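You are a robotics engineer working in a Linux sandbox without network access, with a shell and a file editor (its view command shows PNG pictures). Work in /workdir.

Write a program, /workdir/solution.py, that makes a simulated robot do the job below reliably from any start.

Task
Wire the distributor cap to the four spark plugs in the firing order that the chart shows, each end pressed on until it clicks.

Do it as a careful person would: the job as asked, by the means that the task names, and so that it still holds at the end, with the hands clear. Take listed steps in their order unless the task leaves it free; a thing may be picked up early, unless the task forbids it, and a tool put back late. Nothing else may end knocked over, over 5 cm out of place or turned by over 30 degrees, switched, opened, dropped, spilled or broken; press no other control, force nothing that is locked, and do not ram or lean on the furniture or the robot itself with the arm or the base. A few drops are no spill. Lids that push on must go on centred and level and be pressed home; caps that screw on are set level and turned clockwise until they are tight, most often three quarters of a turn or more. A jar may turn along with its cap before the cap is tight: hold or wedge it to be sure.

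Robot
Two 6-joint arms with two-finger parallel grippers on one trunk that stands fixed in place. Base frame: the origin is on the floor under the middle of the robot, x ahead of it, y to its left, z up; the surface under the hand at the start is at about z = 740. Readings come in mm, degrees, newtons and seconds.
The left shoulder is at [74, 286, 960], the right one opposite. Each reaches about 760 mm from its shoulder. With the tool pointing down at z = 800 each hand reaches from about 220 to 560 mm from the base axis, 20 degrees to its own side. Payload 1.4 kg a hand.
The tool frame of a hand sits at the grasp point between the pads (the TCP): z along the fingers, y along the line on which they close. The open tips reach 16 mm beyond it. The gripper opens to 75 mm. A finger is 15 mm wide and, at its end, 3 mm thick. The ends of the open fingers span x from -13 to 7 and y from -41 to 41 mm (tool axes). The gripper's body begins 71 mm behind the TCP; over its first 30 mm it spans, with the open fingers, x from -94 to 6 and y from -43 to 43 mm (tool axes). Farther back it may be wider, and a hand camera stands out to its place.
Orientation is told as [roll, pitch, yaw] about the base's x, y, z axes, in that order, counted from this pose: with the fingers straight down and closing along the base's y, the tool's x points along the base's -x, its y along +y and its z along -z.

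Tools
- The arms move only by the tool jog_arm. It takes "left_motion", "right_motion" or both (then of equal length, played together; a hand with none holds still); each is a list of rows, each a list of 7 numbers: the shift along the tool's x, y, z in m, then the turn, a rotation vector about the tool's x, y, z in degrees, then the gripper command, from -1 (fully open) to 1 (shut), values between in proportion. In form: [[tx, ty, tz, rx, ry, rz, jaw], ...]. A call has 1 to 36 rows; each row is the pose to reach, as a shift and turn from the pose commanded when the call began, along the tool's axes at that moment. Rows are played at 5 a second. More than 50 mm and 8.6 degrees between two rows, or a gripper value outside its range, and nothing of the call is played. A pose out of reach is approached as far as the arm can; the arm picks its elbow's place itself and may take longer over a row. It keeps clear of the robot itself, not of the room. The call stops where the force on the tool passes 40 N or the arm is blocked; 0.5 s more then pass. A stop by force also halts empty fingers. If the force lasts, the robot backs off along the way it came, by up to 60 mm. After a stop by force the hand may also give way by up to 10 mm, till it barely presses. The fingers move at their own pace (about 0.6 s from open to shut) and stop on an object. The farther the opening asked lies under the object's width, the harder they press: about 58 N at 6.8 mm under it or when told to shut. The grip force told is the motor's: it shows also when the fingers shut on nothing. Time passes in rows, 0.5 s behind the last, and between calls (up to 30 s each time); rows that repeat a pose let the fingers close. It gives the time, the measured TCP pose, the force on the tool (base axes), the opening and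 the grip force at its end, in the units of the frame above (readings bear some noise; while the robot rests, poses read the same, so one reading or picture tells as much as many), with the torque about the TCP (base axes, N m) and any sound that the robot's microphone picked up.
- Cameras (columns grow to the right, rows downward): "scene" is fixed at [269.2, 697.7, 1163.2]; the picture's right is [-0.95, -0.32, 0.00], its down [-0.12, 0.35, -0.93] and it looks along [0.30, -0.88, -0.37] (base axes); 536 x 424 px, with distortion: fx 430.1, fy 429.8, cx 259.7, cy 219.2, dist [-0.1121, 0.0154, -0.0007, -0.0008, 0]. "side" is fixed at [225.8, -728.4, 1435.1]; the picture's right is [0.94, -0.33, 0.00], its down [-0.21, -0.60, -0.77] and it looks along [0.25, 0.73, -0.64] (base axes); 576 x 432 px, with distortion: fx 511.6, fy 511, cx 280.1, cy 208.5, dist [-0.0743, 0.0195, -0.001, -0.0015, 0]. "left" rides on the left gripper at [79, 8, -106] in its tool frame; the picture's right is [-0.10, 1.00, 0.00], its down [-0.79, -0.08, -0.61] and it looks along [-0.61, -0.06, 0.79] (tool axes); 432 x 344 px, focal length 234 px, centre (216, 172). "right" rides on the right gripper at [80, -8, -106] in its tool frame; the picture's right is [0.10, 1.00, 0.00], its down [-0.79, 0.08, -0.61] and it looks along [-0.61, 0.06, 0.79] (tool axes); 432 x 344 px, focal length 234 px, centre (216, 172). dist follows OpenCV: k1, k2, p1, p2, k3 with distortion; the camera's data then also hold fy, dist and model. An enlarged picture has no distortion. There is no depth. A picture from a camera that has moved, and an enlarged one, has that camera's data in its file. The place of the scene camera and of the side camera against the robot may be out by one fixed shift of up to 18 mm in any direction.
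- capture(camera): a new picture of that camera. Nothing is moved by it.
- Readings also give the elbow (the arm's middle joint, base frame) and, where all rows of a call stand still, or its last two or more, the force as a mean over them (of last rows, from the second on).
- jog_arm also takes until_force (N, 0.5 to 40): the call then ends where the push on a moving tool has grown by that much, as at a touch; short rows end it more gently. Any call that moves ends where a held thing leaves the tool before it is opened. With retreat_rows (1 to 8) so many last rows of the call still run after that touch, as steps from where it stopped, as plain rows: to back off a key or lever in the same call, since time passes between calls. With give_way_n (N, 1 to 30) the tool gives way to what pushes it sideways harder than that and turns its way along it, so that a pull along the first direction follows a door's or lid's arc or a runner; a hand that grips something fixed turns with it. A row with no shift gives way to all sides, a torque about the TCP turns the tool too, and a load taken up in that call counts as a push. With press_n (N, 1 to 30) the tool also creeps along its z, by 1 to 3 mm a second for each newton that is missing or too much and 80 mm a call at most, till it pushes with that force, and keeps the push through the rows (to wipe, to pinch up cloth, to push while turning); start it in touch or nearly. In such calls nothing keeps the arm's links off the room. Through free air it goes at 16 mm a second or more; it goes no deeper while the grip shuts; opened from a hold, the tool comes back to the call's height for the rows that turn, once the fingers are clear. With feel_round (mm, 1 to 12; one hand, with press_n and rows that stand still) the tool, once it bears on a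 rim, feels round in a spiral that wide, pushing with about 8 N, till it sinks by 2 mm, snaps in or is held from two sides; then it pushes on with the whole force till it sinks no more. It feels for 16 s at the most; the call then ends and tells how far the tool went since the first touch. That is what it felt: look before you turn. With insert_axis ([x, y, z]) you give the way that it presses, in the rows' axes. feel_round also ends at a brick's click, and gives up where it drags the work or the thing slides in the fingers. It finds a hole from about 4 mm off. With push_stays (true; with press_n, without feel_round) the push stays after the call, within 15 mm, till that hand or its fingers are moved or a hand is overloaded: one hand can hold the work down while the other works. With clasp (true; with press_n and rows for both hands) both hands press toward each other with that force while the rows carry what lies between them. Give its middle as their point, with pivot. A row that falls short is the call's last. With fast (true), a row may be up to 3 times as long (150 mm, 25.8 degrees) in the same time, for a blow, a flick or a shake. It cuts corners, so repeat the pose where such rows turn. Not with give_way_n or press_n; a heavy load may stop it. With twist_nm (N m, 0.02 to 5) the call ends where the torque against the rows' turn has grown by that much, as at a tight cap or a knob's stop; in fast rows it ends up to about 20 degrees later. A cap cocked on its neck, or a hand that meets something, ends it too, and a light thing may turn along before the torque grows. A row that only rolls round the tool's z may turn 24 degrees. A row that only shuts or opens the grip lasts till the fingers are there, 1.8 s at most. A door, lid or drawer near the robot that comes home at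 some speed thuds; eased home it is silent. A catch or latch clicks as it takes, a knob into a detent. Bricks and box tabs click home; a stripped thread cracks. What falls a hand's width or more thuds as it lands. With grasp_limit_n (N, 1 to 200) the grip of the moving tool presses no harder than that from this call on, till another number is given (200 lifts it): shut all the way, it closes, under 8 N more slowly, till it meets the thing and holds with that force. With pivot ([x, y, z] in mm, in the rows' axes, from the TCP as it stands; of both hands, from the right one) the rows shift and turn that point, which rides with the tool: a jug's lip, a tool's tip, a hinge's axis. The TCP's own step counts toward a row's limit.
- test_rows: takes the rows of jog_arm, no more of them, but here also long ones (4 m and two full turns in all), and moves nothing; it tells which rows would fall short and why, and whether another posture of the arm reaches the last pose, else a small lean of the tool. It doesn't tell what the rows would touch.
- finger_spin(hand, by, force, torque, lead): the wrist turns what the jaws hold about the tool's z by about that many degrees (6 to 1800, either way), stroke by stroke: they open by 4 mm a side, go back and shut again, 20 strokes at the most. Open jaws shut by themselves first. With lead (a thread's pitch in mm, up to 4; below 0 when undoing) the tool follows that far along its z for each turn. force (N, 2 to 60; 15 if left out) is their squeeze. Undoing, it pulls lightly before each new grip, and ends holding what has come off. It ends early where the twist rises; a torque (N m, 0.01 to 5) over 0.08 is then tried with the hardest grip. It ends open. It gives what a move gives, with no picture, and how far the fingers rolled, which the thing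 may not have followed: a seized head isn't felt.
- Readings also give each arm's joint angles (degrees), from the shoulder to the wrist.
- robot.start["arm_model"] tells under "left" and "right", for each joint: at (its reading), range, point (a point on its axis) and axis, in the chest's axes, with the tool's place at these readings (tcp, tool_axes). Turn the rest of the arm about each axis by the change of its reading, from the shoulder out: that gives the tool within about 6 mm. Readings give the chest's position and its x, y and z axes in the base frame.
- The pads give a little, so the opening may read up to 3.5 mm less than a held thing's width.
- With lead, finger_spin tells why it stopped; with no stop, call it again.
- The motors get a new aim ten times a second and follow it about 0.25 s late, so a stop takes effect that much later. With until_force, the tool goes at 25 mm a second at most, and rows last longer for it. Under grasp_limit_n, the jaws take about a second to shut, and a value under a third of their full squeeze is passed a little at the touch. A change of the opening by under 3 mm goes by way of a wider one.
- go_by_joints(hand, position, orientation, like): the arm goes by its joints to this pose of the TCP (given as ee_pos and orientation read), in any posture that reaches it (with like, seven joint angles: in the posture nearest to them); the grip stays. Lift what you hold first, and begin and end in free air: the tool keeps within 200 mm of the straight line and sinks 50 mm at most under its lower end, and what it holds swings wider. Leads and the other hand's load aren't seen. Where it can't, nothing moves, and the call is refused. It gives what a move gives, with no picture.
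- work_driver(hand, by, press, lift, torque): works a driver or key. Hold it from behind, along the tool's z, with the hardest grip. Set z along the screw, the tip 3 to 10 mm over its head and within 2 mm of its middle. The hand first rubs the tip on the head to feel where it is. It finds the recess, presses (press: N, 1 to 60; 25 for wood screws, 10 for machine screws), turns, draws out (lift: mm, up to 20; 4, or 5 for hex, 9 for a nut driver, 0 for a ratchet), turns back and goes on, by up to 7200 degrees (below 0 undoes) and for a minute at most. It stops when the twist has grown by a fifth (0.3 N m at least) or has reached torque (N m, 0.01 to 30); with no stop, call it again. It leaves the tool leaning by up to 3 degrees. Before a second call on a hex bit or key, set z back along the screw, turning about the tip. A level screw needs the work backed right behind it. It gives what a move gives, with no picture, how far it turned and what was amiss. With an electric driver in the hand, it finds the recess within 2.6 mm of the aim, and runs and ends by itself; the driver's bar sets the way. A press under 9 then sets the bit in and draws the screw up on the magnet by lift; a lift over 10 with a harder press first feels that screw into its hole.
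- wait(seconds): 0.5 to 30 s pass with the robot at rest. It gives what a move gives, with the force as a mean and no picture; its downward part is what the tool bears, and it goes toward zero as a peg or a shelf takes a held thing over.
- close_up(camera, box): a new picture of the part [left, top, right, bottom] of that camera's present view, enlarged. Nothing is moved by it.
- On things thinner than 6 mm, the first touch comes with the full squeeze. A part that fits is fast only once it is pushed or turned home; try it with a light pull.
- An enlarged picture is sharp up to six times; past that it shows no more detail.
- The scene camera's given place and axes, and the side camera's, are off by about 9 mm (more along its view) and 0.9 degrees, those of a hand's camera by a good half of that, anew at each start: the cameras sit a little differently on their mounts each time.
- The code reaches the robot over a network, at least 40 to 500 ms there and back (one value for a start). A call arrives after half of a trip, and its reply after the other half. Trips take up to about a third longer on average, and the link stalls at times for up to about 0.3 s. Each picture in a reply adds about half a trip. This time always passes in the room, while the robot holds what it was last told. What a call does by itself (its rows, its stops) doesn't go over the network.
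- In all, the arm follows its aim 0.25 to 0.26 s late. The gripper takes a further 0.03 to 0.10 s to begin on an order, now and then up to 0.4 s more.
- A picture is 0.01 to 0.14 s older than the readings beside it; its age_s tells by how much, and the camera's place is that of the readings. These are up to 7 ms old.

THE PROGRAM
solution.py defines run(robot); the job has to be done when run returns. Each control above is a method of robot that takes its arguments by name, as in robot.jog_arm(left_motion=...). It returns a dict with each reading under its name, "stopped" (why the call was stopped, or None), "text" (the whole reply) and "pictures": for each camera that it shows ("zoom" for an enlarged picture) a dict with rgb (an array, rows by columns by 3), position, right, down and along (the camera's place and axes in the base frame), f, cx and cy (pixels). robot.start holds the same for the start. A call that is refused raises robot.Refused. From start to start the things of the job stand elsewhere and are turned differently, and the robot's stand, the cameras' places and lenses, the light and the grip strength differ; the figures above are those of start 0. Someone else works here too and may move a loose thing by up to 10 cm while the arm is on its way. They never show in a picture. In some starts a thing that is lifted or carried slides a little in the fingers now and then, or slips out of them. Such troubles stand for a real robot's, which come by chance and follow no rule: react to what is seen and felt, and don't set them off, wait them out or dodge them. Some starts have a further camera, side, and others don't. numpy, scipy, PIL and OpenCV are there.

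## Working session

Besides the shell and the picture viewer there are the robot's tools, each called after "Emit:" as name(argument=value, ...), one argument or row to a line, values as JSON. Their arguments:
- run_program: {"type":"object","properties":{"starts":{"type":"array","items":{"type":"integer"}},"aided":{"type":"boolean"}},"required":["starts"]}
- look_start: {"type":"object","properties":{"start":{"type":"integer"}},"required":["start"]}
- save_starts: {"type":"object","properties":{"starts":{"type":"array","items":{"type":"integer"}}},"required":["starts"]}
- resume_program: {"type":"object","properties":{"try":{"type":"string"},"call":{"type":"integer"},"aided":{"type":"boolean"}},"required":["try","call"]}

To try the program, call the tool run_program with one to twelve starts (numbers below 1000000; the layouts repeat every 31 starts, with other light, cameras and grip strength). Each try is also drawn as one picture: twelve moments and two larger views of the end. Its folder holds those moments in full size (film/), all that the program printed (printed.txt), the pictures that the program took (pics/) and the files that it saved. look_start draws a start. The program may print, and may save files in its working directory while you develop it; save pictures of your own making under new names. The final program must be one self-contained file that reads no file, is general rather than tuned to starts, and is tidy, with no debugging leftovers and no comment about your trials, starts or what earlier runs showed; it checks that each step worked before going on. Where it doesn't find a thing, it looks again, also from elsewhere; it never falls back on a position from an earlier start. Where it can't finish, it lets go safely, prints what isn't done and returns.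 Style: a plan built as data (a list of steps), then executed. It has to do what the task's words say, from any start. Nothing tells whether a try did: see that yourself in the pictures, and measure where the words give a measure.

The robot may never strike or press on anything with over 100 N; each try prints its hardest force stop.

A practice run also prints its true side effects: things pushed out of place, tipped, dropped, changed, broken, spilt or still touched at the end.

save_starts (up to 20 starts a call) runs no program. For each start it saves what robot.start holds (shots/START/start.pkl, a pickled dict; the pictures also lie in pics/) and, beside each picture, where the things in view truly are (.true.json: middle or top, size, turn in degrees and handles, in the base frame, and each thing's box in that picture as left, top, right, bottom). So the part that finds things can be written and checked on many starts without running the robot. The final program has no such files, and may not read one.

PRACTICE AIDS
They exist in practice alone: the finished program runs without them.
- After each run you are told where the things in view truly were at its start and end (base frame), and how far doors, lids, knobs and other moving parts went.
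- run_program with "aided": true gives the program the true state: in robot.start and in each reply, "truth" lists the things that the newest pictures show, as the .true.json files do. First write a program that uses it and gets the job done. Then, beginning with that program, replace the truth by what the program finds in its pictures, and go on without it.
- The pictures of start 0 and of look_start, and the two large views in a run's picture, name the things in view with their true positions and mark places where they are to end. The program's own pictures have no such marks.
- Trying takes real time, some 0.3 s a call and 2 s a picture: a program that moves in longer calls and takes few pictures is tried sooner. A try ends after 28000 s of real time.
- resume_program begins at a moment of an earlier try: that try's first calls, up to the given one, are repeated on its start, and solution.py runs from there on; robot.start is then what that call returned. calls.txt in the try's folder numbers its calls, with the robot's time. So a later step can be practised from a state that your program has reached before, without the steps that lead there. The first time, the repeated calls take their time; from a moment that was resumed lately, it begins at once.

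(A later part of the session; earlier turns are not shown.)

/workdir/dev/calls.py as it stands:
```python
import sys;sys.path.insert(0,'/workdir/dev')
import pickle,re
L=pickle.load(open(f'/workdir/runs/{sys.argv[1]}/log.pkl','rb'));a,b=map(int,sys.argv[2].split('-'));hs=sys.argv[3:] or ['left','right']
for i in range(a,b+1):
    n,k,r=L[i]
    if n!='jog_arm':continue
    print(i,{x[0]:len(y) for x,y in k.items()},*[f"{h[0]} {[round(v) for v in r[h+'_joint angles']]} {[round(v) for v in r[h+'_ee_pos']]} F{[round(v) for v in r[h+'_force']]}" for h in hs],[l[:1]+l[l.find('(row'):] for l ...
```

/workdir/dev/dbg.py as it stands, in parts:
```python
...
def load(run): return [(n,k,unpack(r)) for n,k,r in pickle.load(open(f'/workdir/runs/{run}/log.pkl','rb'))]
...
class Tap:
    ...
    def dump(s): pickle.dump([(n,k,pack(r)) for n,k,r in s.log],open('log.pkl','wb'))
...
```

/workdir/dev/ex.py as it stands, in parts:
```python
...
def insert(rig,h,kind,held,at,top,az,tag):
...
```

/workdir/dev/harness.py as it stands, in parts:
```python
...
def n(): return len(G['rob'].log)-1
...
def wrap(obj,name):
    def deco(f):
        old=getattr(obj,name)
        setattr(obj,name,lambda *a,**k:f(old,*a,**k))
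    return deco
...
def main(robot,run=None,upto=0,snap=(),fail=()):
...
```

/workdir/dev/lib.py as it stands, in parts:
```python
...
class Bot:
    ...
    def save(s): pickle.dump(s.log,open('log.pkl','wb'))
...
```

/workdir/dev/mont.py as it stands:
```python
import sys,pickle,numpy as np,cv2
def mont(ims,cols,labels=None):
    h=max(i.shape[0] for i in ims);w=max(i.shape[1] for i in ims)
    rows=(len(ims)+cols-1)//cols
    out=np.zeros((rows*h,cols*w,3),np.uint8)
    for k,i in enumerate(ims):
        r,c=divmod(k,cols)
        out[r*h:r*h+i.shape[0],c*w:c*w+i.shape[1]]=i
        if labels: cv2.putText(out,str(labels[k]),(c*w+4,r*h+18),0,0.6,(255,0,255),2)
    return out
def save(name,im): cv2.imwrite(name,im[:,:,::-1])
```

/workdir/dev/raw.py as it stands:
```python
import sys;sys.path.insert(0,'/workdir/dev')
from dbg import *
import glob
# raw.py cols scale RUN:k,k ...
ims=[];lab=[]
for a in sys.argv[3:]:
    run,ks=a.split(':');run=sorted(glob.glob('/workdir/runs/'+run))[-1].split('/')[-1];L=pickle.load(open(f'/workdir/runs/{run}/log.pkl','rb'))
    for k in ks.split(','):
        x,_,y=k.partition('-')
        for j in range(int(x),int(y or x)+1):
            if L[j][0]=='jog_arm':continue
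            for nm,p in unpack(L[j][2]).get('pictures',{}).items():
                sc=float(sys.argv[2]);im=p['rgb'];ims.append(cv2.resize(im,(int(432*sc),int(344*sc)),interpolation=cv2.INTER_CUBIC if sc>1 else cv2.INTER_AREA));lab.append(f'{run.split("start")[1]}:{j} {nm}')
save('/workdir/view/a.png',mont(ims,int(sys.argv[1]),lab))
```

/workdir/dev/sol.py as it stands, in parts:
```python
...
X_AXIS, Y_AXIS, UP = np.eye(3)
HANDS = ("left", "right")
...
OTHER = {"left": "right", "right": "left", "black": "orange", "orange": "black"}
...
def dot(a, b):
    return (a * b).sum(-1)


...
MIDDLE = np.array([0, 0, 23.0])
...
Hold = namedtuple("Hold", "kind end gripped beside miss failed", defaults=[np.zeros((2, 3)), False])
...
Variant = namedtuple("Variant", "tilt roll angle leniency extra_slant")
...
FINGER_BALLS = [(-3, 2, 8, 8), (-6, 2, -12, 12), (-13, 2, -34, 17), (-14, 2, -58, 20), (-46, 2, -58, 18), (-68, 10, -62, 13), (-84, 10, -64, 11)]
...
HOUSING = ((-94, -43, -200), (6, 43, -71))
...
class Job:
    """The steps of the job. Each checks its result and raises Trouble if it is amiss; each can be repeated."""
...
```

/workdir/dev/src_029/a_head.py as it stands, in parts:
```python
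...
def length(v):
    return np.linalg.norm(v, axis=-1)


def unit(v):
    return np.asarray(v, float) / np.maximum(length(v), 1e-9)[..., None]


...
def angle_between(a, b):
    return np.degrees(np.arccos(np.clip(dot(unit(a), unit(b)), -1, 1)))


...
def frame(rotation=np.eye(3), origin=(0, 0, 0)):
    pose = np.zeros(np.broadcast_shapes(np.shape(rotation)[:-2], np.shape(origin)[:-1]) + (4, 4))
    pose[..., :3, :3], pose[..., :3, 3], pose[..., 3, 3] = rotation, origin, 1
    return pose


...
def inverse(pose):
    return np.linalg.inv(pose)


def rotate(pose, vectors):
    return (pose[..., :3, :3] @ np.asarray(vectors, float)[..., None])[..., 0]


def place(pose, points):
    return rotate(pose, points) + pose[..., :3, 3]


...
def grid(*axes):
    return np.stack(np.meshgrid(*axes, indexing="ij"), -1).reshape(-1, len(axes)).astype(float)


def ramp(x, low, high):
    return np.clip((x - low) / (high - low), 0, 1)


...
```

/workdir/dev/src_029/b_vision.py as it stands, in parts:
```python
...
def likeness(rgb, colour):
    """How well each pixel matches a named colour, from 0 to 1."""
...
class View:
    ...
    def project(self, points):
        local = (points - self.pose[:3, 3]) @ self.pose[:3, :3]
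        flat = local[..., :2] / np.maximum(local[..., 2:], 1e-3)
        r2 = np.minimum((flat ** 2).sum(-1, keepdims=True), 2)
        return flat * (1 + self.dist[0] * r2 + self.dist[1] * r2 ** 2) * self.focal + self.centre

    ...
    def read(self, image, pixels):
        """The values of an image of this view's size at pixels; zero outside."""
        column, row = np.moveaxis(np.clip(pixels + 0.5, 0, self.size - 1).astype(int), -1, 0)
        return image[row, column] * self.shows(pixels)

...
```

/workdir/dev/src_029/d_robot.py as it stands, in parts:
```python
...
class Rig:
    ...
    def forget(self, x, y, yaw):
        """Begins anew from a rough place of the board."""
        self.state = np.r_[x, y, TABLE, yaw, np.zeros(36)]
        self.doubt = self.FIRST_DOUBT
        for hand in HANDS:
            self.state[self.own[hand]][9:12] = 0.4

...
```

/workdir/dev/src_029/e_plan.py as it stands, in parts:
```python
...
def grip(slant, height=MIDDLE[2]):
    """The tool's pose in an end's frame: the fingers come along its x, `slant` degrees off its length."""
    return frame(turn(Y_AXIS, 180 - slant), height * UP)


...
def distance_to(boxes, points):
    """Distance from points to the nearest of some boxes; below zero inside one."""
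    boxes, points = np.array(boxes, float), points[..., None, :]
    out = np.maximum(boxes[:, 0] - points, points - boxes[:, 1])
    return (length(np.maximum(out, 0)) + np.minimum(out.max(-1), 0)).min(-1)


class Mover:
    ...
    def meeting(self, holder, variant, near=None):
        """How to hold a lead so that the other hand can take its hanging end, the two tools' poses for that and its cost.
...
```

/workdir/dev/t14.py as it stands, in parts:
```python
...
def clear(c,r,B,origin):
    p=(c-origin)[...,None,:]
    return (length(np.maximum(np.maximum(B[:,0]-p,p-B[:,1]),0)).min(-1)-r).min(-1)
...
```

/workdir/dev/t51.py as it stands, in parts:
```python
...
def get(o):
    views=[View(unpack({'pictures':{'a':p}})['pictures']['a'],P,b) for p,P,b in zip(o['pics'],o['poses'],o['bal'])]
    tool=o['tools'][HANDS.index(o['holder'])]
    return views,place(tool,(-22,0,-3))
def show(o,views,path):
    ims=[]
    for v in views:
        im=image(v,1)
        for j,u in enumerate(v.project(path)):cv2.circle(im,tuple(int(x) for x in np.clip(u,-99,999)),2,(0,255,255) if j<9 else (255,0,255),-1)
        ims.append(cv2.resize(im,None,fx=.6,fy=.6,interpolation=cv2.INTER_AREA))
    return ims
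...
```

View /workdir/view/a.png

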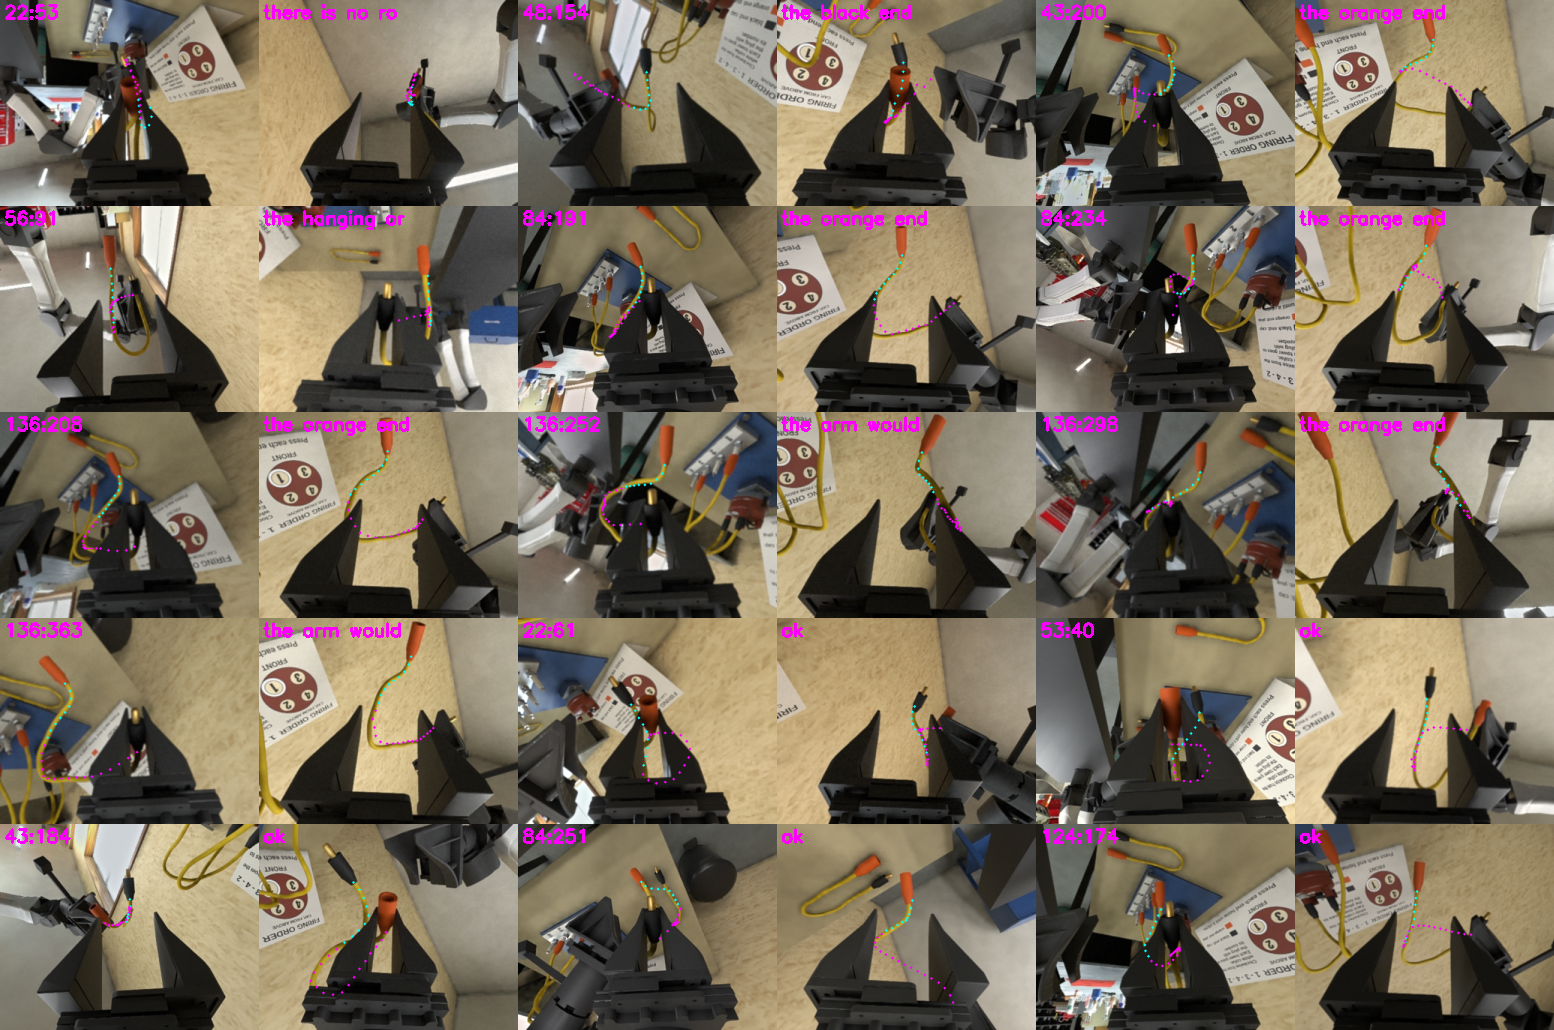

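```bash
cd /workdir/dev && export OMP_NUM_THREADS=1; cat > t52.py <<'E'
from dbg import *
class R: pass
r=R();r.start=pickle.load(open('/workdir/shots/12/start.pkl','rb'));r.Refused=KeyError
job=Job(r);rig=job.rig
for bx,by in((451.5,-65),(551.5,-65),(451.5,-165),(551.5,-165)):
  rig.forget(bx,by,0)
  for holder in HANDS:
    for kind,slant in(('orange',62),('orange',104),('black',70)):
        held=inverse(grip(slant));job.holds.clear();job.wired[:]=[1,3]
        s=-1 if kind=='black' else 1
        job.holds[holder]=Hold(kind,held,held,np.array([0,s,0.]) if slant!=70 else np.array([0.9,0,-.4]));rig.openings[OTHER[holder]]=55
        out=[]
        for v in (Variant(52,0,240,20,4),Variant(52,0,210,20,4),Variant(68,0,240,20,4)):
            m,*_,c=job.mover.meeting(holder,v);out.append(f'{m.round().astype(int)} {c:.1f}')
        print(bx,by,holder[0],kind[0],slant,*out)
E
python3 t52.py
```

```text
451.5 -65 l o 62 [-225  153  235   43 -151  255   71] 1.6 [-244  182  253   36 -132  234   69] 2.6 [-206  152  257   59 -158  262   70] 2.6
451.5 -65 l o 104 [-246  164  254   61 -139  249   68] 37.3 [-264  206  373   43  -85  171   74] 4.5 [-224  157  271   74 -146  256   69] 90.5
451.5 -65 l b 70 [-223  190  235   52 -140  237   70] 0.3 [-223  206  257   49 -117  211   70] 0.2 [-203  222  244   69 -150  242   70] 0.2
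451.5 -65 r o 62 [-197  -32  253   46  128 -238   78] 0.3 [-198  -54  274   43  107 -213   73] 0.4 [-187  -26  259   57  136 -247   80] 1.5
451.5 -65 r o 104 [-203  -36  259   52  118 -233   72] 0.7 [-197  -40  295   46  108 -211   73] 0.4 [-198   -6  273   57  122 -237   71] 0.9
451.5 -65 r b 70 [-217   13  247   53  138 -240   72] 0.2 [-225    5  289   49  112 -211   71] 0.2 [-209    8  246   66  138 -241   71] 0.2
551.5 -65 l o 62 [-255  228  234   55 -142  247   70] 0.8 [-270  279  243   35 -103  200   69] 1.5 [-250  241  265   70 -148  253   71] 0.9
551.5 -65 l o 104 [-310  230  228   78 -135  253   66] 3.7 [-267  211  348   44  -89  165   76] 5.6 [-276  237  250  102 -145  259   67] 3.4
551.5 -65 l b 70 [-242  197  222   55 -139  239   71] 0.3 [-228  229  241   51 -116  211   71] 0.2 [-222  211  246   70 -144  240   71] 0.2
551.5 -65 r o 62 [-200  -47  230   55  134 -240   78] 0.2 [-203  -69  242   45  115 -218   74] 0.5 [-198  -75  251   67  138 -242   77] 0.2
551.5 -65 r o 104 [-242  -40  202   59  126 -237   72] 0.7 [-230  -40  259   45  109 -210   71] 0.6 [-240  -64  214   73  128 -243   74] 0.6
551.5 -65 r b 70 [-220  -13  216   54  139 -239   72] 0.2 [-217    1  246   50  118 -210   71] 0.2 [-204   -5  234   69  151 -241   71] 0.2
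451.5 -165 l o 62 [-211  276  238   49 -155  256   66] 2.4 [-229  306  242   46 -140  241   68] 4.0 [-198  331  274   68 -160  260   70] 3.4
451.5 -165 l o 104 [-237  256  258   66 -144  253   68] 90.4 [-274  279  243   51 -129  242   70] 30.3 [-219  254  272   76 -149  257   68] 140.3
451.5 -165 l b 70 [-228  276  236   50 -139  237   71] 0.3 [-227  291  271   48 -115  210   71] 0.2 [-199  321  245   70 -151  242   69] 0.2
451.5 -165 r o 62 [-198   42  251   50  126 -238   78] 0.2 [-199   27  271   44  106 -214   74] 0.3 [-194   52  257   55  128 -241   77] 0.5
451.5 -165 r o 104 [-201   34  259   56  112 -234   71] 0.8 [-200   33  278   49  105 -214   72] 0.4 [-197   72  278   65  118 -236   69] 0.8
451.5 -165 r b 70 [-202   87  242   53  138 -240   72] 0.1 [-209   79  278   50  113 -211   72] 0.2 [-200   49  245   67  140 -241   71] 0.1
551.5 -165 l o 62 [-257  310  242   62 -149  254   72] 1.1 [-247  540  243   63 -102  215   69] 1.5 [-243  319  273   74 -151  255   72] 1.0
551.5 -165 l o 104 [-292  309  232   84 -142  258   69] 4.3 [-263  290  338   42  -89  167   74] 5.1 [-272  321  249  102 -148  262   68] 3.5
551.5 -165 l b 70 [-227  261  217   55 -142  240   71] 0.2 [-222  268  245   50 -118  210   71] 0.2 [-211  266  241   69 -149  240   72] 0.1
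551.5 -165 r o 62 [-203   21  231   55  134 -239   79] 0.2 [-205  -41  246   47  105 -214   74] 0.3 [-202    0  256   68  136 -241   77] 0.1
551.5 -165 r o 104 [-258   48  229   57  118 -239   71] 0.9 [-236   31  246   46  106 -212   72] 0.6 [-241    4  224   79  125 -245   73] 0.8
551.5 -165 r b 70 [-218   49  226   56  134 -239   71] 0.2 [-213   68  248   51  115 -210   72] 0.2 [-201   56  239   69  147 -240   72] 0.1
```

```bash
cd /workdir && export OMP_NUM_THREADS=1; python3 dev/calls.py 029_start136 198-206 | cut -c1-200; python3 - <<'E'
import pickle
L=pickle.load(open('/workdir/runs/029_start136/log.pkl','rb'))
print([(k,L[k][0],L[k][2].get('time')) for k in range(201,207)])
E
sed -n 203,209p runs/029_start136/calls.txt
cat > solution.py <<'E'
import sys; sys.path.insert(0,'/workdir/dev')
import harness
from harness import *
once=[]
@wrap(Job,'next_variant')
def _(old,job,holder):
    if n()>=203 and not once: once.append(1);job.variants[holder].insert(0,Variant(52,0,240,20,4))
    return old(job,holder)
@wrap(Job,'let_go')
def _(old,job,cyl):
    old(job,cyl)
    if cyl==4: raise StopIteration
def run(robot): harness.main(robot,'029_start136',203,snap=('let_go','share','carry'))
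E
```

```text
199 {'l': 2} l [33, -6, 0, 150, -48, 73, 51] [354, 11, 1009] F[0, 0, 0] r [50, 0, 0, 90, 48, 96, 7] [319, -7, 1076] F[-1, -1, -2] [] 
200 {'r': 2} l [33, -6, 0, 150, -48, 73, 51] [354, 11, 1009] F[0, 2, 0] r [50, 0, 0, 90, 48, 96, 7] [319, -6, 1079] F[0, -2, -1] [] 
201 {'r': 4} l [33, -6, 0, 150, -48, 73, 51] [354, 11, 1009] F[0, 0, 0] r [51, -4, 0, 85, 57, 96, 8] [296, -28, 1113] F[0, 0, -1] [] 
202 {'r': 5} l [33, -6, 0, 150, -48, 73, 51] [354, 11, 1009] F[-1, 0, 0] r [53, -8, 0, 76, 70, 98, 9] [262, -60, 1161] F[0, -1, -1] [] 
203 {'r': 10} l [33, -6, 0, 150, -48, 73, 51] [354, 11, 1009] F[-1, 1, -1] r [1, 2, 0, 96, 83, 91, 2] [292, -296, 1013] F[0, 1, 2] [] 
204 {'l': 16} l [14, 1, 0, 93, 69, 80, -22] [353, 212, 1026] F[-2, 0, -1] r [1, 2, 0, 96, 83, 91, 2] [292, -296, 1012] F[0, 0, 0] [] 
205 {'l': 15, 'r': 15} l [13, 2, 0, 92, 70, 80, -23] [355, 218, 1026] F[0, -1, -2] r [57, 0, 0, 136, -26, 98, 31] [306, 74, 972] F[0, 0, 0] [] 
[(201, 'jog_arm', 306.1), (202, 'jog_arm', 307.7), (203, 'jog_arm', 310.4), (204, 'jog_arm', 316.7), (205, 'jog_arm', 321.9), (206, 'wait', 323.7)]
203 306.1 s jog_arm
204 307.7 s jog_arm
205 310.4 s jog_arm
206 316.7 s jog_arm
207 321.9 s jog_arm
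208 323.7 s wait
209 323.8 s capture
```

Emit:
resume_program(
  try="029_start136",
  call=205,
  aided=true,
)

```text
start 136: the program ran to its end; ended at 898 s after 315 calls; force stops 0; side effects: none; picture: runs/031_start136/film.png
truly, at the start (base frame, mm): ignition lead middle [430.0, 209.0, 745.0]; black lead end middle [328.0, 222.0, 748.0], turned -84.0 degrees; orange lead end middle [333.0, 175.0, 749.0], turned -84.0 degrees; ignition lead middle [416.0, 107.0, 745.0]; black lead end middle [316.0, 95.0, 748.0], turned -70.0 degrees; orange lead end middle [323.0, 69.0, 749.0], turned -80.0 degrees; ignition lead middle [395.0, -168.0, 775.0]; black lead end middle [307.0, -130.0, 749.0], turned -67.0 degrees; orange lead end middle [325.0, -174.0, 749.0], turned -68.0 degrees; ignition lead middle [576.0, -367.0, 745.0]; black lead end middle [476.0, -341.0, 748.0], turned -91.0 degrees; orange lead end middle [476.0, -388.0, 749.0], turned -91.0 degrees
truly, at the end (base frame, mm): ignition lead middle [457.0, -41.0, 941.0]; black lead end middle [529.0, -88.0, 883.0], turned -175.0 degrees; orange lead end middle [418.0, 13.0, 824.0], turned -114.0 degrees; ignition lead middle [492.0, -106.0, 940.0]; black lead end middle [574.0, -42.0, 883.0], turned -157.0 degrees; orange lead end middle [418.0, -143.0, 824.0], turned -123.0 degrees; ignition lead middle [483.0, 72.0, 759.0]; black lead end middle [498.0, 170.0, 751.0], turned -135.0 degrees; orange lead end middle [422.0, 139.0, 752.0], turned -126.0 degrees; ignition lead middle [466.0, -82.0, 945.0]; black lead end middle [528.0, -42.0, 883.0], turned -111.0 degrees; orange lead end middle [418.0, -91.0, 824.0], turned -73.0 degrees; firing order chart middle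 [803.0, 18.0, 873.0], turned -87.0 degrees
line_up 3 orange: the orange end sits badly between the fingers
share 4: there is no room to take the hanging end
share 4: the orange end is not seen well from close by
share 4: the orange end is not seen well from close by
share 4: the orange end is not seen well from close by
share 4: the orange end is not seen well from close by
share 4: the hanging orange end did not come between the fingers
share 4: the orange end is not seen well from close by
share 4: the orange end is not seen well from close by
share 4: the hanging end could not be taken, so the lead was laid down
share 4: the orange end is not seen well from close by
share 4: the hanging orange end did not come between the fingers
share 4: the arm would meet the other arm
share 4: the orange end is not seen well from close by
share 4: the arm would meet the other arm
share 4: the orange end is not seen well from close by
share 4: the orange end is not seen well from close by
share 4: the hanging end could not be taken, so the lead was laid down
```

```bash
cd /workdir; export OMP_NUM_THREADS=1; awk '/^\[20[3-9]\]/{f=1} f' runs/031_start136/notes.txt | grep -v "ends " | cut -c1-190 | head -24; python3 dev/calls.py 031_start136 204-208 | cut -c1-200; python3 dev/raw.py 4 0.9 031_start136:207-212
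```

```text
[203]   minimise [-216.  231.  214.   59. -133.  236.   73.] cost 666.05 -> 0.45 0.7s
[203]   minimise [-216.  231.  214.   59. -133.  236.   73.] cost 666.05 -> 0.45 0.7s
[203]   minimise [ 7. -3.  3. -0. -3. -0.] cost 3.44 -> 0.02 0.9s
[204]   minimise [ 3. -3.  3. -2.  1.  6.  3. -1. 17.  2. -3. -1.] cost 22.58 -> 0.11 1.4s
[206]   expect [270.6 144.1 852.3] [-0.37, -0.26, 0.89] true [('b', [337.0, 164.0, 958.0], 59)]
[207]   locate find_hanging_end 0.94 step [ 6.2 -3.1 -0.8 -3.4 -1.7  0. ] at [291.9 153.4 814.9] axis [0.0, -0.48, 0.88]
[208]   locate find_hanging_end 0.64 step [-8.2  7.1  1.8  0.6 -1.9  0. ] at [284.7 165.4 814.2] axis [-0.23, 0.23, 0.95]
[208]   tri [290.8 152.6 812.7] [-0.02, -0.5, 0.87] tilt 30 miss 7.7
[208]   found [290.8 152.6 812.7] [-0.02, -0.5, 0.87]
[208]   minimise [-245.  303.  262.   57. -137.  251.   70.] cost 1826.17 -> 192.48 0.5s
[208] TROUBLE share (4,) there is no room to take the hanging end
[208] == recover () t 355.2
[209]   minimise [-0.  2. 10.  5.  0. -0.] cost 7.65 -> 0.04 0.9s
[211] == pick_up (4,) t 365.7
[211] == share (4,) t 365.7
[211]   minimise [-196.  284.  284.   52.  -40.   79.   68.] cost 0.25 -> 0.13 0.7s
[211]   minimise [-196.  284.  284.   52.  -40.   79.   68.] cost 0.25 -> 0.13 0.7s
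[212]   minimise [ 3. -0.  2.  2. -0.  2.  5. -5.  3.  2. -1. -1.] cost 3.37 -> 0.02 1.4s
[214]   expect [377.6 147.9 934.1] [0.26, -0.34, 0.91] true [('b', [352.0, 218.0, 1027.0], 52)]
[215]   locate find_hanging_end 0.9 step [-9.5  5.4 12.3 -0.4 -1.1 -0. ] at [375.5 162.9 885.7] axis [0.5, -0.02, 0.87]
[215]   locate find_hanging_end 0.7 step [ 6.1 -7.7 -9.8 -4.5  2.9  0. ] at [324.   71.5 749.3] axis [0.68, 0.47, 0.57]
[216]   locate find_hanging_end 1.0 step [-8.6 -9.   2.6 -2.7 -2.9 -0. ] at [374.8 161.7 890.1] axis [0.48, 0.02, 0.88]
[216]   tri [374.3 164.4 888.1] [0.46, 0.01, 0.89] tilt 27 miss 4.0
[216]   found [374.3 164.4 888.1] [0.46, 0.01, 0.89]
204 {'l': 26} l [26, 9, 0, 98, 77, 75, -104] [333, 163, 958] F[-1, 1, 0] r [1, 2, 0, 96, 83, 91, 2] [292, -296, 1012] F[0, -1, 0] [] 
205 {'l': 26, 'r': 26} l [26, 10, 0, 98, 77, 76, -105] [334, 165, 958] F[-2, 0, -1] r [37, 31, 0, 146, -70, 28, -37] [286, 39, 862] F[0, -1, 1] [] 
```

View /workdir/view/a.png

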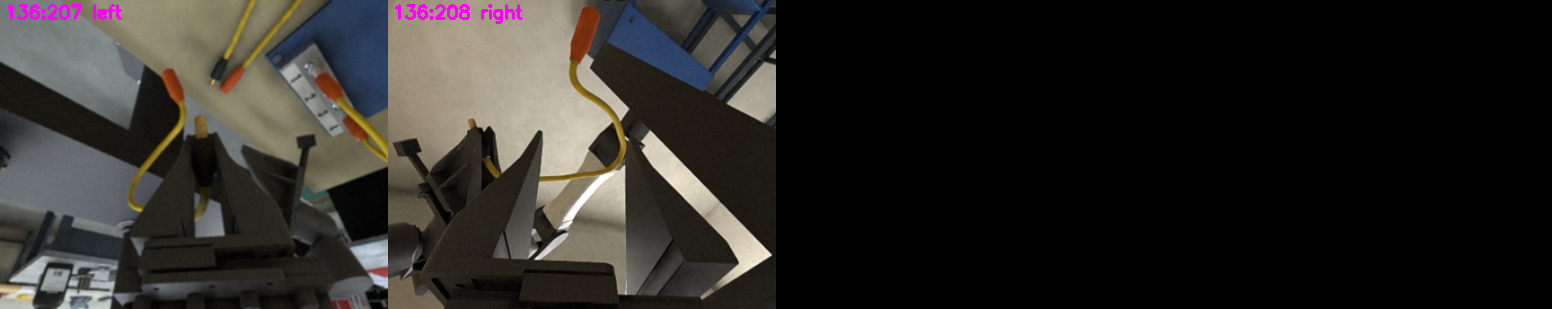

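```bash
cd /workdir && export OMP_NUM_THREADS=1; awk '/^\[3[0-9][0-9]\]/{f=1} f' runs/031_start136/notes.txt | grep "chose\|TROUBLE\|shut\|width\|found\|SEATED" | cut -c1-150 | tail -48; ls runs/031_start136/*after* ; for r in 024_start22 025_start84 029_start146 025_start43 025_start56; do echo $r; grep "chose\|TROUBLE\|width" runs/$r/notes.txt | cut -c1-90 | sed 's/TROUBLE//; s/the hanging//' | awk '{printf "%s | ", $0} END{print ""}' | sed 's/  */ /g' | cut -c1-1700; done
```

```text
[301] TROUBLE share (4,) the orange end is not seen well from close by
[309]   found [275.4  37.9 859.9] [0.6, -0.19, 0.78]
[314] TROUBLE share (4,) the orange end is not seen well from close by
[322] TROUBLE share (4,) the hanging end could not be taken, so the lead was laid down
[329]   chose left black [-238.4  268.4    6.5] heading 21 cost 0.0
[337]   shut left black middle in tool [-2.3 -0.   8. ]
[338]   width 15.3 slant 61
[345]   found [338.7 164.3 910.2] [0.64, -0.3, 0.71]
[352] TROUBLE share (4,) the orange end is not seen well from close by
[360]   found [304.5 181.8 935. ] [0.37, -0.44, 0.82]
[373] TROUBLE share (4,) the hanging orange end did not come between the fingers
[381]   found [352.5 187.2 876.5] [0.59, -0.08, 0.8]
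[386] TROUBLE share (4,) the arm would meet the other arm
[394]   found [277.2  63.  932.3] [0.46, -0.52, 0.72]
[398]   found [293.4  55.5 927.9] [0.54, -0.45, 0.71]
[407] TROUBLE share (4,) the orange end is not seen well from close by
[415]   found [351.8 178.1 836.9] [0.76, -0.09, 0.65]
[420] TROUBLE share (4,) the arm would meet the other arm
[428]   found [376.5 403.1 871.7] [0.51, -0.51, 0.69]
[431] TROUBLE share (4,) the orange end is not seen well from close by
[439]   found [227.6 132.8 828.3] [0.6, -0.02, 0.8]
[448] TROUBLE share (4,) the orange end is not seen well from close by
[456] TROUBLE share (4,) the hanging end could not be taken, so the lead was laid down
[463]   chose left black [-239.   159.8    6.2] heading 10 cost 0.0
[472]   shut left black middle in tool [-3.3 -4.1 11.4]
[473]   width 15.6 slant 62
[480]   found [379.8 149.5 914.7] [0.26, -0.34, 0.91]
[486]   shut right orange middle in tool [-0.1 -0.  -0.3]
[487]   width 16.7 slant 69
[507]   SEATED black [  1.7   0.1 -12. ]
[511]   SEATED orange [  0.8   0.4 -20.1]
runs/031_start136/d487_094_after_share.jpg
runs/031_start136/d491_095_after_carry.jpg
024_start22
[25] chose left orange [-231.6 -83.1 6.7] heading -8 cost 6.3 | [35] width 16.7 slant 97 | [37] pick_up (1,) the arm would meet the other arm | [45] share (1,) black end was not seen | [53] share (1,) there is no room to take end | [68] width 15.5 slant 80 | [82] share (1,) the orange end is not seen well from close by | [97] width 16.7 slant 73 | [128] chose right orange [-183.6 -300.8 6.3] heading 17 cost 0.0 | [135] width 16.7 slant 62 | [149] width 15.2 slant 74 | [182] chose left black [-157.5 318. 6.4] heading 0 cost 0.0 | [190] width 15.8 slant 62 | [191] pick_up (4,) stopped in row 5 (left hand): the held thing left the tool; the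 | [199] chose left black [-233.6 189.5 6.8] heading 29 cost 0.0 | [206] width 15.8 slant 62 | [207] pick_up (4,) stopped in row 5 (left hand): the held thing left the tool; the | [215] chose left black [-156.5 320.7 6.4] heading -1 cost 0.0 | [225] width 15.8 slant 62 | [239] width 16.4 slant 68 | [297] chose left orange [-209.3 147. 6.2] heading 28 cost 0.0 | [306] width 16.7 slant 62 | [320] width 15.5 slant 76 | 
025_start84
[25] chose left orange [-206.9 149. 8.6] heading 30 cost 0.0 | [34] width 16.6 slant 62 | [48] width 15.5 slant 74 | [79] chose right orange [-233. -82. 6.5] heading -7 cost 18.1 | [81] pick_up (3,) jog_arm was refused: row 21 steps farther than a row can; nothin | [88] chose right orange [-185.3 -303.3 7.8] heading 18 cost 0.0 | [95] width 16.6 slant 62 | [109] width 15.5 slant 73 | [141] chose right orange [-232.9 -82.7 7.5] heading -7 cost 18.9 | [143] pick_up (4,) jog_arm was refused: row 21 steps farther than a row can; nothi | [150] chose right orange [-232.8 -82.5 7.2] heading -7 cost 20.8 | [159] width 16.2 slant 90 | [182] width 15.5 slant 74 | [198] share (4,) the orange end is not seen well from close by | [213] share (4,) the orange end is not seen well from close by | [226] share (4,) the arm would meet the other arm | [239] share (4,) the orange end is not seen well from close by | [258] width 16.6 slant 73 | [292] chose left orange [-157.2 268.7 7.4] heading -1 cost 0.0 | [300] width 16.6 slant 62 | [314] width 15.5 slant 75 | 
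029_start146
[25] chose left orange [-206.1 151. 7.9] heading 28 cost 0.0 | [35] width 16.4 slant 62 | [49] width 15.7 slant 76 | [84] chose right orange [-231. -81.1 7.3] heading -8 cost 18.1 | [93] width 16.4 slant 84 | [101] share (3,) black end was not seen | [109] share (3,) black end was not seen | [117] share (3,) black end was not seen | [140] share (3,) black end did not come between the fingers | [148] share (3,) black end was not seen | [157] share (3,) black end was not seen | [172] width 15.7 slant 75 | [188] share (3,) the arm would meet the other arm | [190] recover () stopped in row 11 (right hand): the force on the tool passed its | [205] share (3,) the orange end is not seen well from close by | [220] share (3,) the arm would meet the other arm | [233] share (3,) the orange end is not seen well from close by | [254] width 16.8 slant 72 | [299] enter (3, 'orange') the orange end did not go home on its post | [323] share (3,) the arm would meet the other arm | [336] share (3,) the orange end is not seen well from close by | [351] share (3,) the orange end is not seen well from close by | [359] share (3,) end could not be taken, so the lead was laid down | [366] chose left black [-177. 177.5 6.2] heading -31 cost 5.2 | [375] width 15.4 slant 78 | [389] share (3,) the orange end is not seen well from close by | [398] share (3,) the arm would meet the robot's body | [400] recover () the arm would meet the robot's body | [413] share (3,) the arm would meet the other arm | [432] share (3,) orange end did not come between the fingers | [445] share (3,) a second lead came along, so both were laid down | [452] chose right orange [-182.5 -299.1 6.8] heading 18 cost 0.0 | [462] 
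025_start43
[25] chose left orange [-218.9 240.8 6.8] heading 5 cost 0.0 | [35] width 16.6 slant 63 | [49] width 15.8 slant 74 | [80] chose right orange [ -77.1 -325.4 10.1] heading -1 cost 19.4 | [91] width 16.6 slant 78 | [105] width 15.5 slant 73 | [136] chose right orange [-229.9 -110.1 9.8] heading 22 cost 5.7 | [143] width 16.6 slant 97 | [150] share (4,) black end was not seen | [168] share (4,) black end did not come between the fingers | [191] width 15.5 slant 74 | [207] share (4,) the orange end is not seen well from close by | [224] share (4,) the orange end is not seen well from close by | [239] width 16.9 slant 73 | [270] chose left orange [-232.9 136. 9.1] heading 9 cost 1.5 | [278] width 16.6 slant 62 | [292] width 15.8 slant 75 | 
025_start56
[25] chose left orange [-238.1 116.2 8.1] heading -32 cost 5.3 | [34] width 15.8 slant 91 | [36] pick_up (1,) stopped in row 1 (left hand): the held thing left the tool; the | [44] chose left orange [-233.8 109.6 6.6] heading -26 cost 5.7 | [51] width 16.6 slant 93 | [69] width 15.5 slant 76 | [83] share (1,) the arm would meet the robot's body | [101] share (1,) orange end did not come between the fingers | [119] share (1,) orange end did not come between the fingers | [134] width 16.6 slant 70 | [165] chose right orange [-115.2 -320.9 8. ] heading 19 cost 0.0 | [172] width 16.6 slant 62 | [186] width 15.1 slant 74 | [218] chose right orange [-217.6 -194.3 5.8] heading 25 cost 1.0 | [227] width 16.6 slant 70 | [247] width 15.5 slant 74 | [278] chose left orange [-99.5 244.9 6.6] heading -9 cost 0.6 | [287] width 16.6 slant 70 | [301] width 15.5 slant 75 | 
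```

```bash
cd /workdir/dev && export OMP_NUM_THREADS=1; cat > t53.py <<'E'
from dbg import *
from t51 import D,get,show
def trace_cable(views, start, axis, goal, LEN=336, STEP=14, BEND=1.5, HID=0.3):
    maps = []
    for view in views:
        gaps = cv2.distanceTransform((likeness(view.rgb, "yellow") < 0.5).astype(np.uint8), cv2.DIST_L2, 3)
        hidden = np.maximum(likeness(view.rgb, "black"), likeness(view.rgb, "orange"))
        maps.append(np.minimum(ramp(gaps, 1, 12), 1 - (1 - HID) * cv2.dilate(hidden, np.ones((5, 5)))) - 0.5)
    bends = grid(*[(-0.5, -0.2, 0, 0.2, 0.5)] * 3)
    paths, costs = np.array([[start - STEP * axis, start]]), np.zeros(1)
    for left in np.arange(LEN - STEP, -1, -STEP):
        way = unit(paths[:, -1] - paths[:, -2])[:, None]
        ways = unit(way + bends)
        points = paths[:, -1:] + STEP * ways
        new = costs[:, None] + BEND * dot(ways - way, ways - way) + (np.maximum(length(points - goal) - 0.9 * left, 0) / 20) ** 2
        new += sum(view.read(m, view.project(points)) for view, m in zip(views, maps))
        order = np.argsort(new, None)[:20000]
        points = points.reshape(-1, 3)[order]
        first = np.sort(np.unique((points // 6) @ (1, 1e3, 1e6), return_index=True)[1])[:600]
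        paths, costs = np.concatenate([paths[order[first] // len(bends)], points[first, None]], 1), new.ravel()[order[first]]
    return paths[0, 1:], costs[0]
if __name__=='__main__':
    ims=[];lab=[]
    sel=[o for o in D if o['res'] not in('ok','again')][::3][:10]+[o for o in D if o['res']=='ok'][::21][:5]
    for o in sel:
        views,goal=get(o);t=time.process_time();path,c=trace_cable(views,o['middle']+23*o['axis'],o['axis'],goal)
        print(o['run'],o['k'],o['res'],round(c,1),round(time.process_time()-t,2),round(length(path[-1]-goal)))
        ims+=show(o,views,path);lab+=[o['run'][9:]+':'+str(o['k']),o['res'][:14]]
    save('/workdir/view/a.png',mont(ims,6,lab))
E
python3 t53.py | cut -c1-100
```

```text
024_start22 53 there is no room to take the hanging end -12.0 0.45 7
024_start48 154 the black end is not seen well from close by -13.4 0.41 12
025_start43 200 the orange end is not seen well from close b -16.4 0.38 9
025_start56 91 the hanging orange end did not come between  -19.2 0.51 11
025_start84 191 the orange end is not seen well from close b -15.1 0.51 7
025_start84 234 the orange end is not seen well from close b -16.1 0.54 11
029_start136 208 the orange end is not seen well from close b -16.4 0.47 8
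029_start136 252 the arm would meet the robot's body -17.3 0.55 17
029_start136 298 the orange end is not seen well from close b -16.5 0.58 15
029_start136 363 the arm would meet the other arm -16.6 0.49 9
024_start22 61 ok -11.9 0.55 3
024_start53 40 ok -12.9 0.55 7
025_start43 184 ok -13.9 0.45 17
025_start84 251 ok -9.1 0.55 20
029_start124 174 ok -16.6 0.5 7
```

View /workdir/view/a.png

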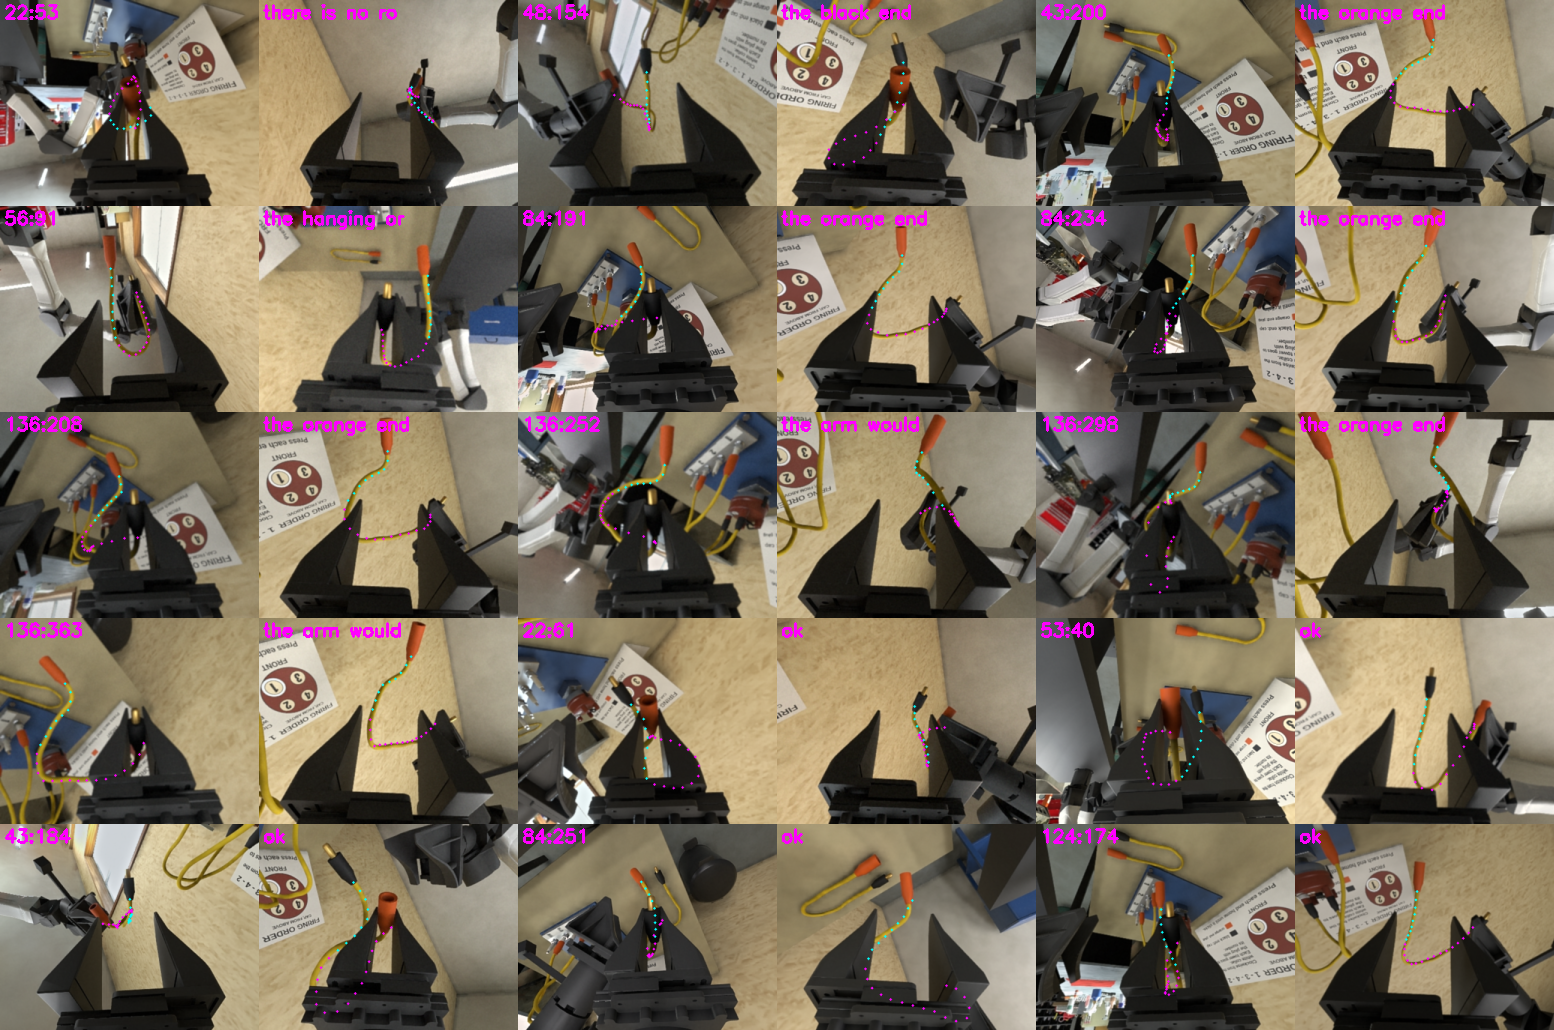

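```bash
cd /workdir/dev && export OMP_NUM_THREADS=1; cat > t54.py <<'E'
from dbg import *
from t51 import D,get,show
from t53 import trace_cable
import os
if not os.path.exists('trails.pkl'):
    pickle.dump([trace_cable(get(o)[0],o['middle']+23*o['axis'],o['axis'],get(o)[1]) for o in D],open('trails.pkl','wb'))
T=pickle.load(open('trails.pkl','rb'))
own=np.array([(x,s*(23+y),z,r) for s in(1,-1) for x,y,z,r in FINGER_BALLS])
def clear(tool,path):
    p=place(inverse(tool)[...,None,:,:],path)
    return distance_to([HOUSING],p),(length(p[...,None,:]-own[:,:3])-own[:,3]).min(-1)
if __name__=='__main__':
  oks=[]
  for o,(path,c) in zip(D,T):
    if not o['looks']:continue
    tool=o['looks'][0][0];E=o['looks'][0][1];m=place(E,MIDDLE) if o['looks'][0][2]>.5 else o['middle']
    take=frame(tool[:3,:3],o['middle'])
    h,f=clear(take,path);sl=angle_between(rotate(inverse(tool),o['axis']),-UP)
    row=(o['run'][4:],o['k'],o['lay'],o['cyl'],o['holder'][0],o['kind'][0],f'slant {sl:.0f} tilt {angle_between(o["axis"],UP):.0f} house {h.min():.0f}@{h.argmin()} fing {f.min():.0f}@{f.argmin()}',len(o['looks']),o['res'][:34])
    if o['res']=='ok':oks.append((h.min(),f.min(),row))
    else:print(*row)
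  print('ok',np.percentile([x[0] for x in oks],[0,5,10,25,50,75]),np.percentile([x[1] for x in oks],[0,5,10,25,50,75]))
  for x in sorted(oks,key=lambda x:min(x[:2]))[:14]:print(*x[2])
E
python3 t54.py
```

```text
start22 53 22 1 l b slant 89 tilt 31 house -25@8 fing -5@20 2 there is no room to take the hangi
start22 77 22 1 r o slant 67 tilt 26 house -26@11 fing -5@5 2 the orange end is not seen well fr
start30 407 30 3 r b slant 74 tilt 31 house 33@6 fing 18@0 4 the black end is not seen well fro
start48 154 17 4 r b slant 73 tilt 31 house 57@4 fing 18@0 2 the black end is not seen well fro
start43 158 12 4 r b slant 78 tilt 23 house 60@6 fing 19@0 5 the hanging black end did not come
start43 200 12 4 l o slant 68 tilt 17 house -1@15 fing 5@4 3 the orange end is not seen well fr
start43 219 12 4 l o slant 70 tilt 16 house -6@7 fing 5@4 2 the orange end is not seen well fr
start56 78 25 1 r o slant 67 tilt 15 house 29@7 fing 16@6 2 the arm would meet the robot's bod
start56 91 25 1 r o slant 72 tilt 15 house -3@7 fing 18@0 5 the hanging orange end did not com
start79 101 17 3 r b slant 73 tilt 31 house 43@6 fing 18@0 3 the black end is not seen well fro
start84 191 22 4 l o slant 67 tilt 29 house -37@14 fing -7@5 3 the orange end is not seen well fr
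start84 210 22 4 l o slant 70 tilt 26 house 29@5 fing 15@4 3 the orange end is not seen well fr
start84 221 22 4 l o slant 73 tilt 13 house 45@24 fing 18@0 3 the arm would meet the other arm
start84 234 22 4 l o slant 71 tilt 36 house -20@9 fing -6@5 2 the orange end is not seen well fr
start136 208 12 4 l o slant 67 tilt 28 house -24@14 fing -3@5 3 the orange end is not seen well fr
start136 223 12 4 l o slant 69 tilt 35 house -32@7 fing 6@4 2 the orange end is not seen well fr
start136 234 12 4 l o slant 73 tilt 18 house 15@15 fing 11@5 5 the hanging orange end did not com
start136 265 12 4 l o slant 73 tilt 34 house 2@15 fing 14@4 5 the hanging orange end did not com
start136 287 12 4 l o slant 70 tilt 21 house -17@14 fing -6@4 2 the orange end is not seen well fr
start136 298 12 4 l o slant 71 tilt 36 house 58@2 fing 18@0 2 the orange end is not seen well fr
start136 333 12 4 l o slant 67 tilt 45 house -40@10 fing 4@4 3 the orange end is not seen well fr
start136 348 12 4 l o slant 69 tilt 32 house 32@6 fing 11@4 3 the orange end is not seen well fr
start136 363 12 4 l o slant 70 tilt 37 house -13@13 fing -4@4 3 the arm would meet the other arm
start136 382 12 4 l o slant 70 tilt 45 house 62@1 fing 18@0 5 the orange end is not seen well fr
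start136 402 12 4 l o slant 71 tilt 50 house -8@13 fing -6@5 3 the arm would meet the other arm
start136 419 12 4 l o slant 70 tilt 36 house -35@8 fing 5@4 4 the orange end is not seen well fr
start136 434 12 4 l o slant 71 tilt 39 house 22@6 fing 2@4 5 the orange end is not seen well fr
start136 478 12 4 l o slant 67 tilt 34 house -31@12 fing -5@5 4 the orange end is not seen well fr
start136 495 12 4 l o slant 72 tilt 30 house 36@6 fing 15@4 5 the orange end is not seen well fr
start136 515 12 4 l o slant 71 tilt 20 house -4@13 fing -1@5 4 the orange end is not seen well fr
start146 130 22 3 r b slant 70 tilt 43 house 60@1 fing 18@0 5 the hanging black end did not come
start146 181 22 3 l o slant 67 tilt 32 house -24@13 fing -8@5 4 the arm would meet the other arm
start146 198 22 3 l o slant 72 tilt 29 house 18@7 fing 2@6 3 the orange end is not seen well fr
start146 213 22 3 l o slant 71 tilt 26 house -10@12 fing -7@5 3 the arm would meet the other arm
start146 228 22 3 l o slant 71 tilt 39 house -18@8 fing 3@5 2 the orange end is not seen well fr
start146 316 22 3 l o slant 69 tilt 31 house 8@14 fing 6@6 4 the arm would meet the other arm
start146 331 22 3 l o slant 71 tilt 28 house -39@8 fing -0@4 3 the orange end is not seen well fr
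start146 344 22 3 l o slant 71 tilt 37 house 64@0 fing 18@0 3 the orange end is not seen well fr
start146 382 22 3 l o slant 67 tilt 45 house -30@8 fing 3@5 3 the orange end is not seen well fr
start146 397 22 3 l o slant 43 tilt 36 house -14@6 fing 0@4 1 the arm would meet the robot's bod
start146 408 22 3 l o slant 70 tilt 36 house -20@9 fing -7@4 3 the arm would meet the other arm
start146 421 22 3 l o slant 70 tilt 40 house -40@11 fing 1@5 5 the hanging orange end did not com
ok [-33.3   0.4  14.1  22.1  34.3  48.2] [-6.8  6.3 11.2 17.5 18.  18.2]
start128 224 4 2 r o slant 70 tilt 23 house -33@9 fing 9@5 3 ok
start79 171 17 3 l o slant 68 tilt 24 house -9@17 fing -5@6 5 ok
start53 40 22 1 l b slant 74 tilt 27 house -8@12 fing 18@0 3 ok
start146 42 22 1 l b slant 75 tilt 27 house -7@14 fing 7@17 3 ok
start48 219 17 4 l o slant 68 tilt 23 house 2@7 fing -7@6 5 ok
start59 167 28 4 l o slant 68 tilt 34 house -6@7 fing 13@4 4 ok
start125 193 1 4 l o slant 68 tilt 26 house -0@7 fing 6@5 3 ok
start44 259 13 2 l b slant 74 tilt 30 house 2@7 fing 8@7 3 ok
start30 39 30 1 l b slant 74 tilt 26 house 5@16 fing 3@17 3 ok
start44 183 13 4 r b slant 74 tilt 20 house 14@7 fing 4@7 3 ok
start146 241 22 3 l o slant 69 tilt 16 house 15@8 fing 6@6 5 ok
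start59 151 28 4 r b slant 74 tilt 37 house 16@7 fing 7@6 3 ok
start91 41 29 1 l b slant 74 tilt 27 house 12@18 fing 9@18 3 ok
start84 307 22 2 l b slant 76 tilt 28 house 14@18 fing 13@18 3 ok
```

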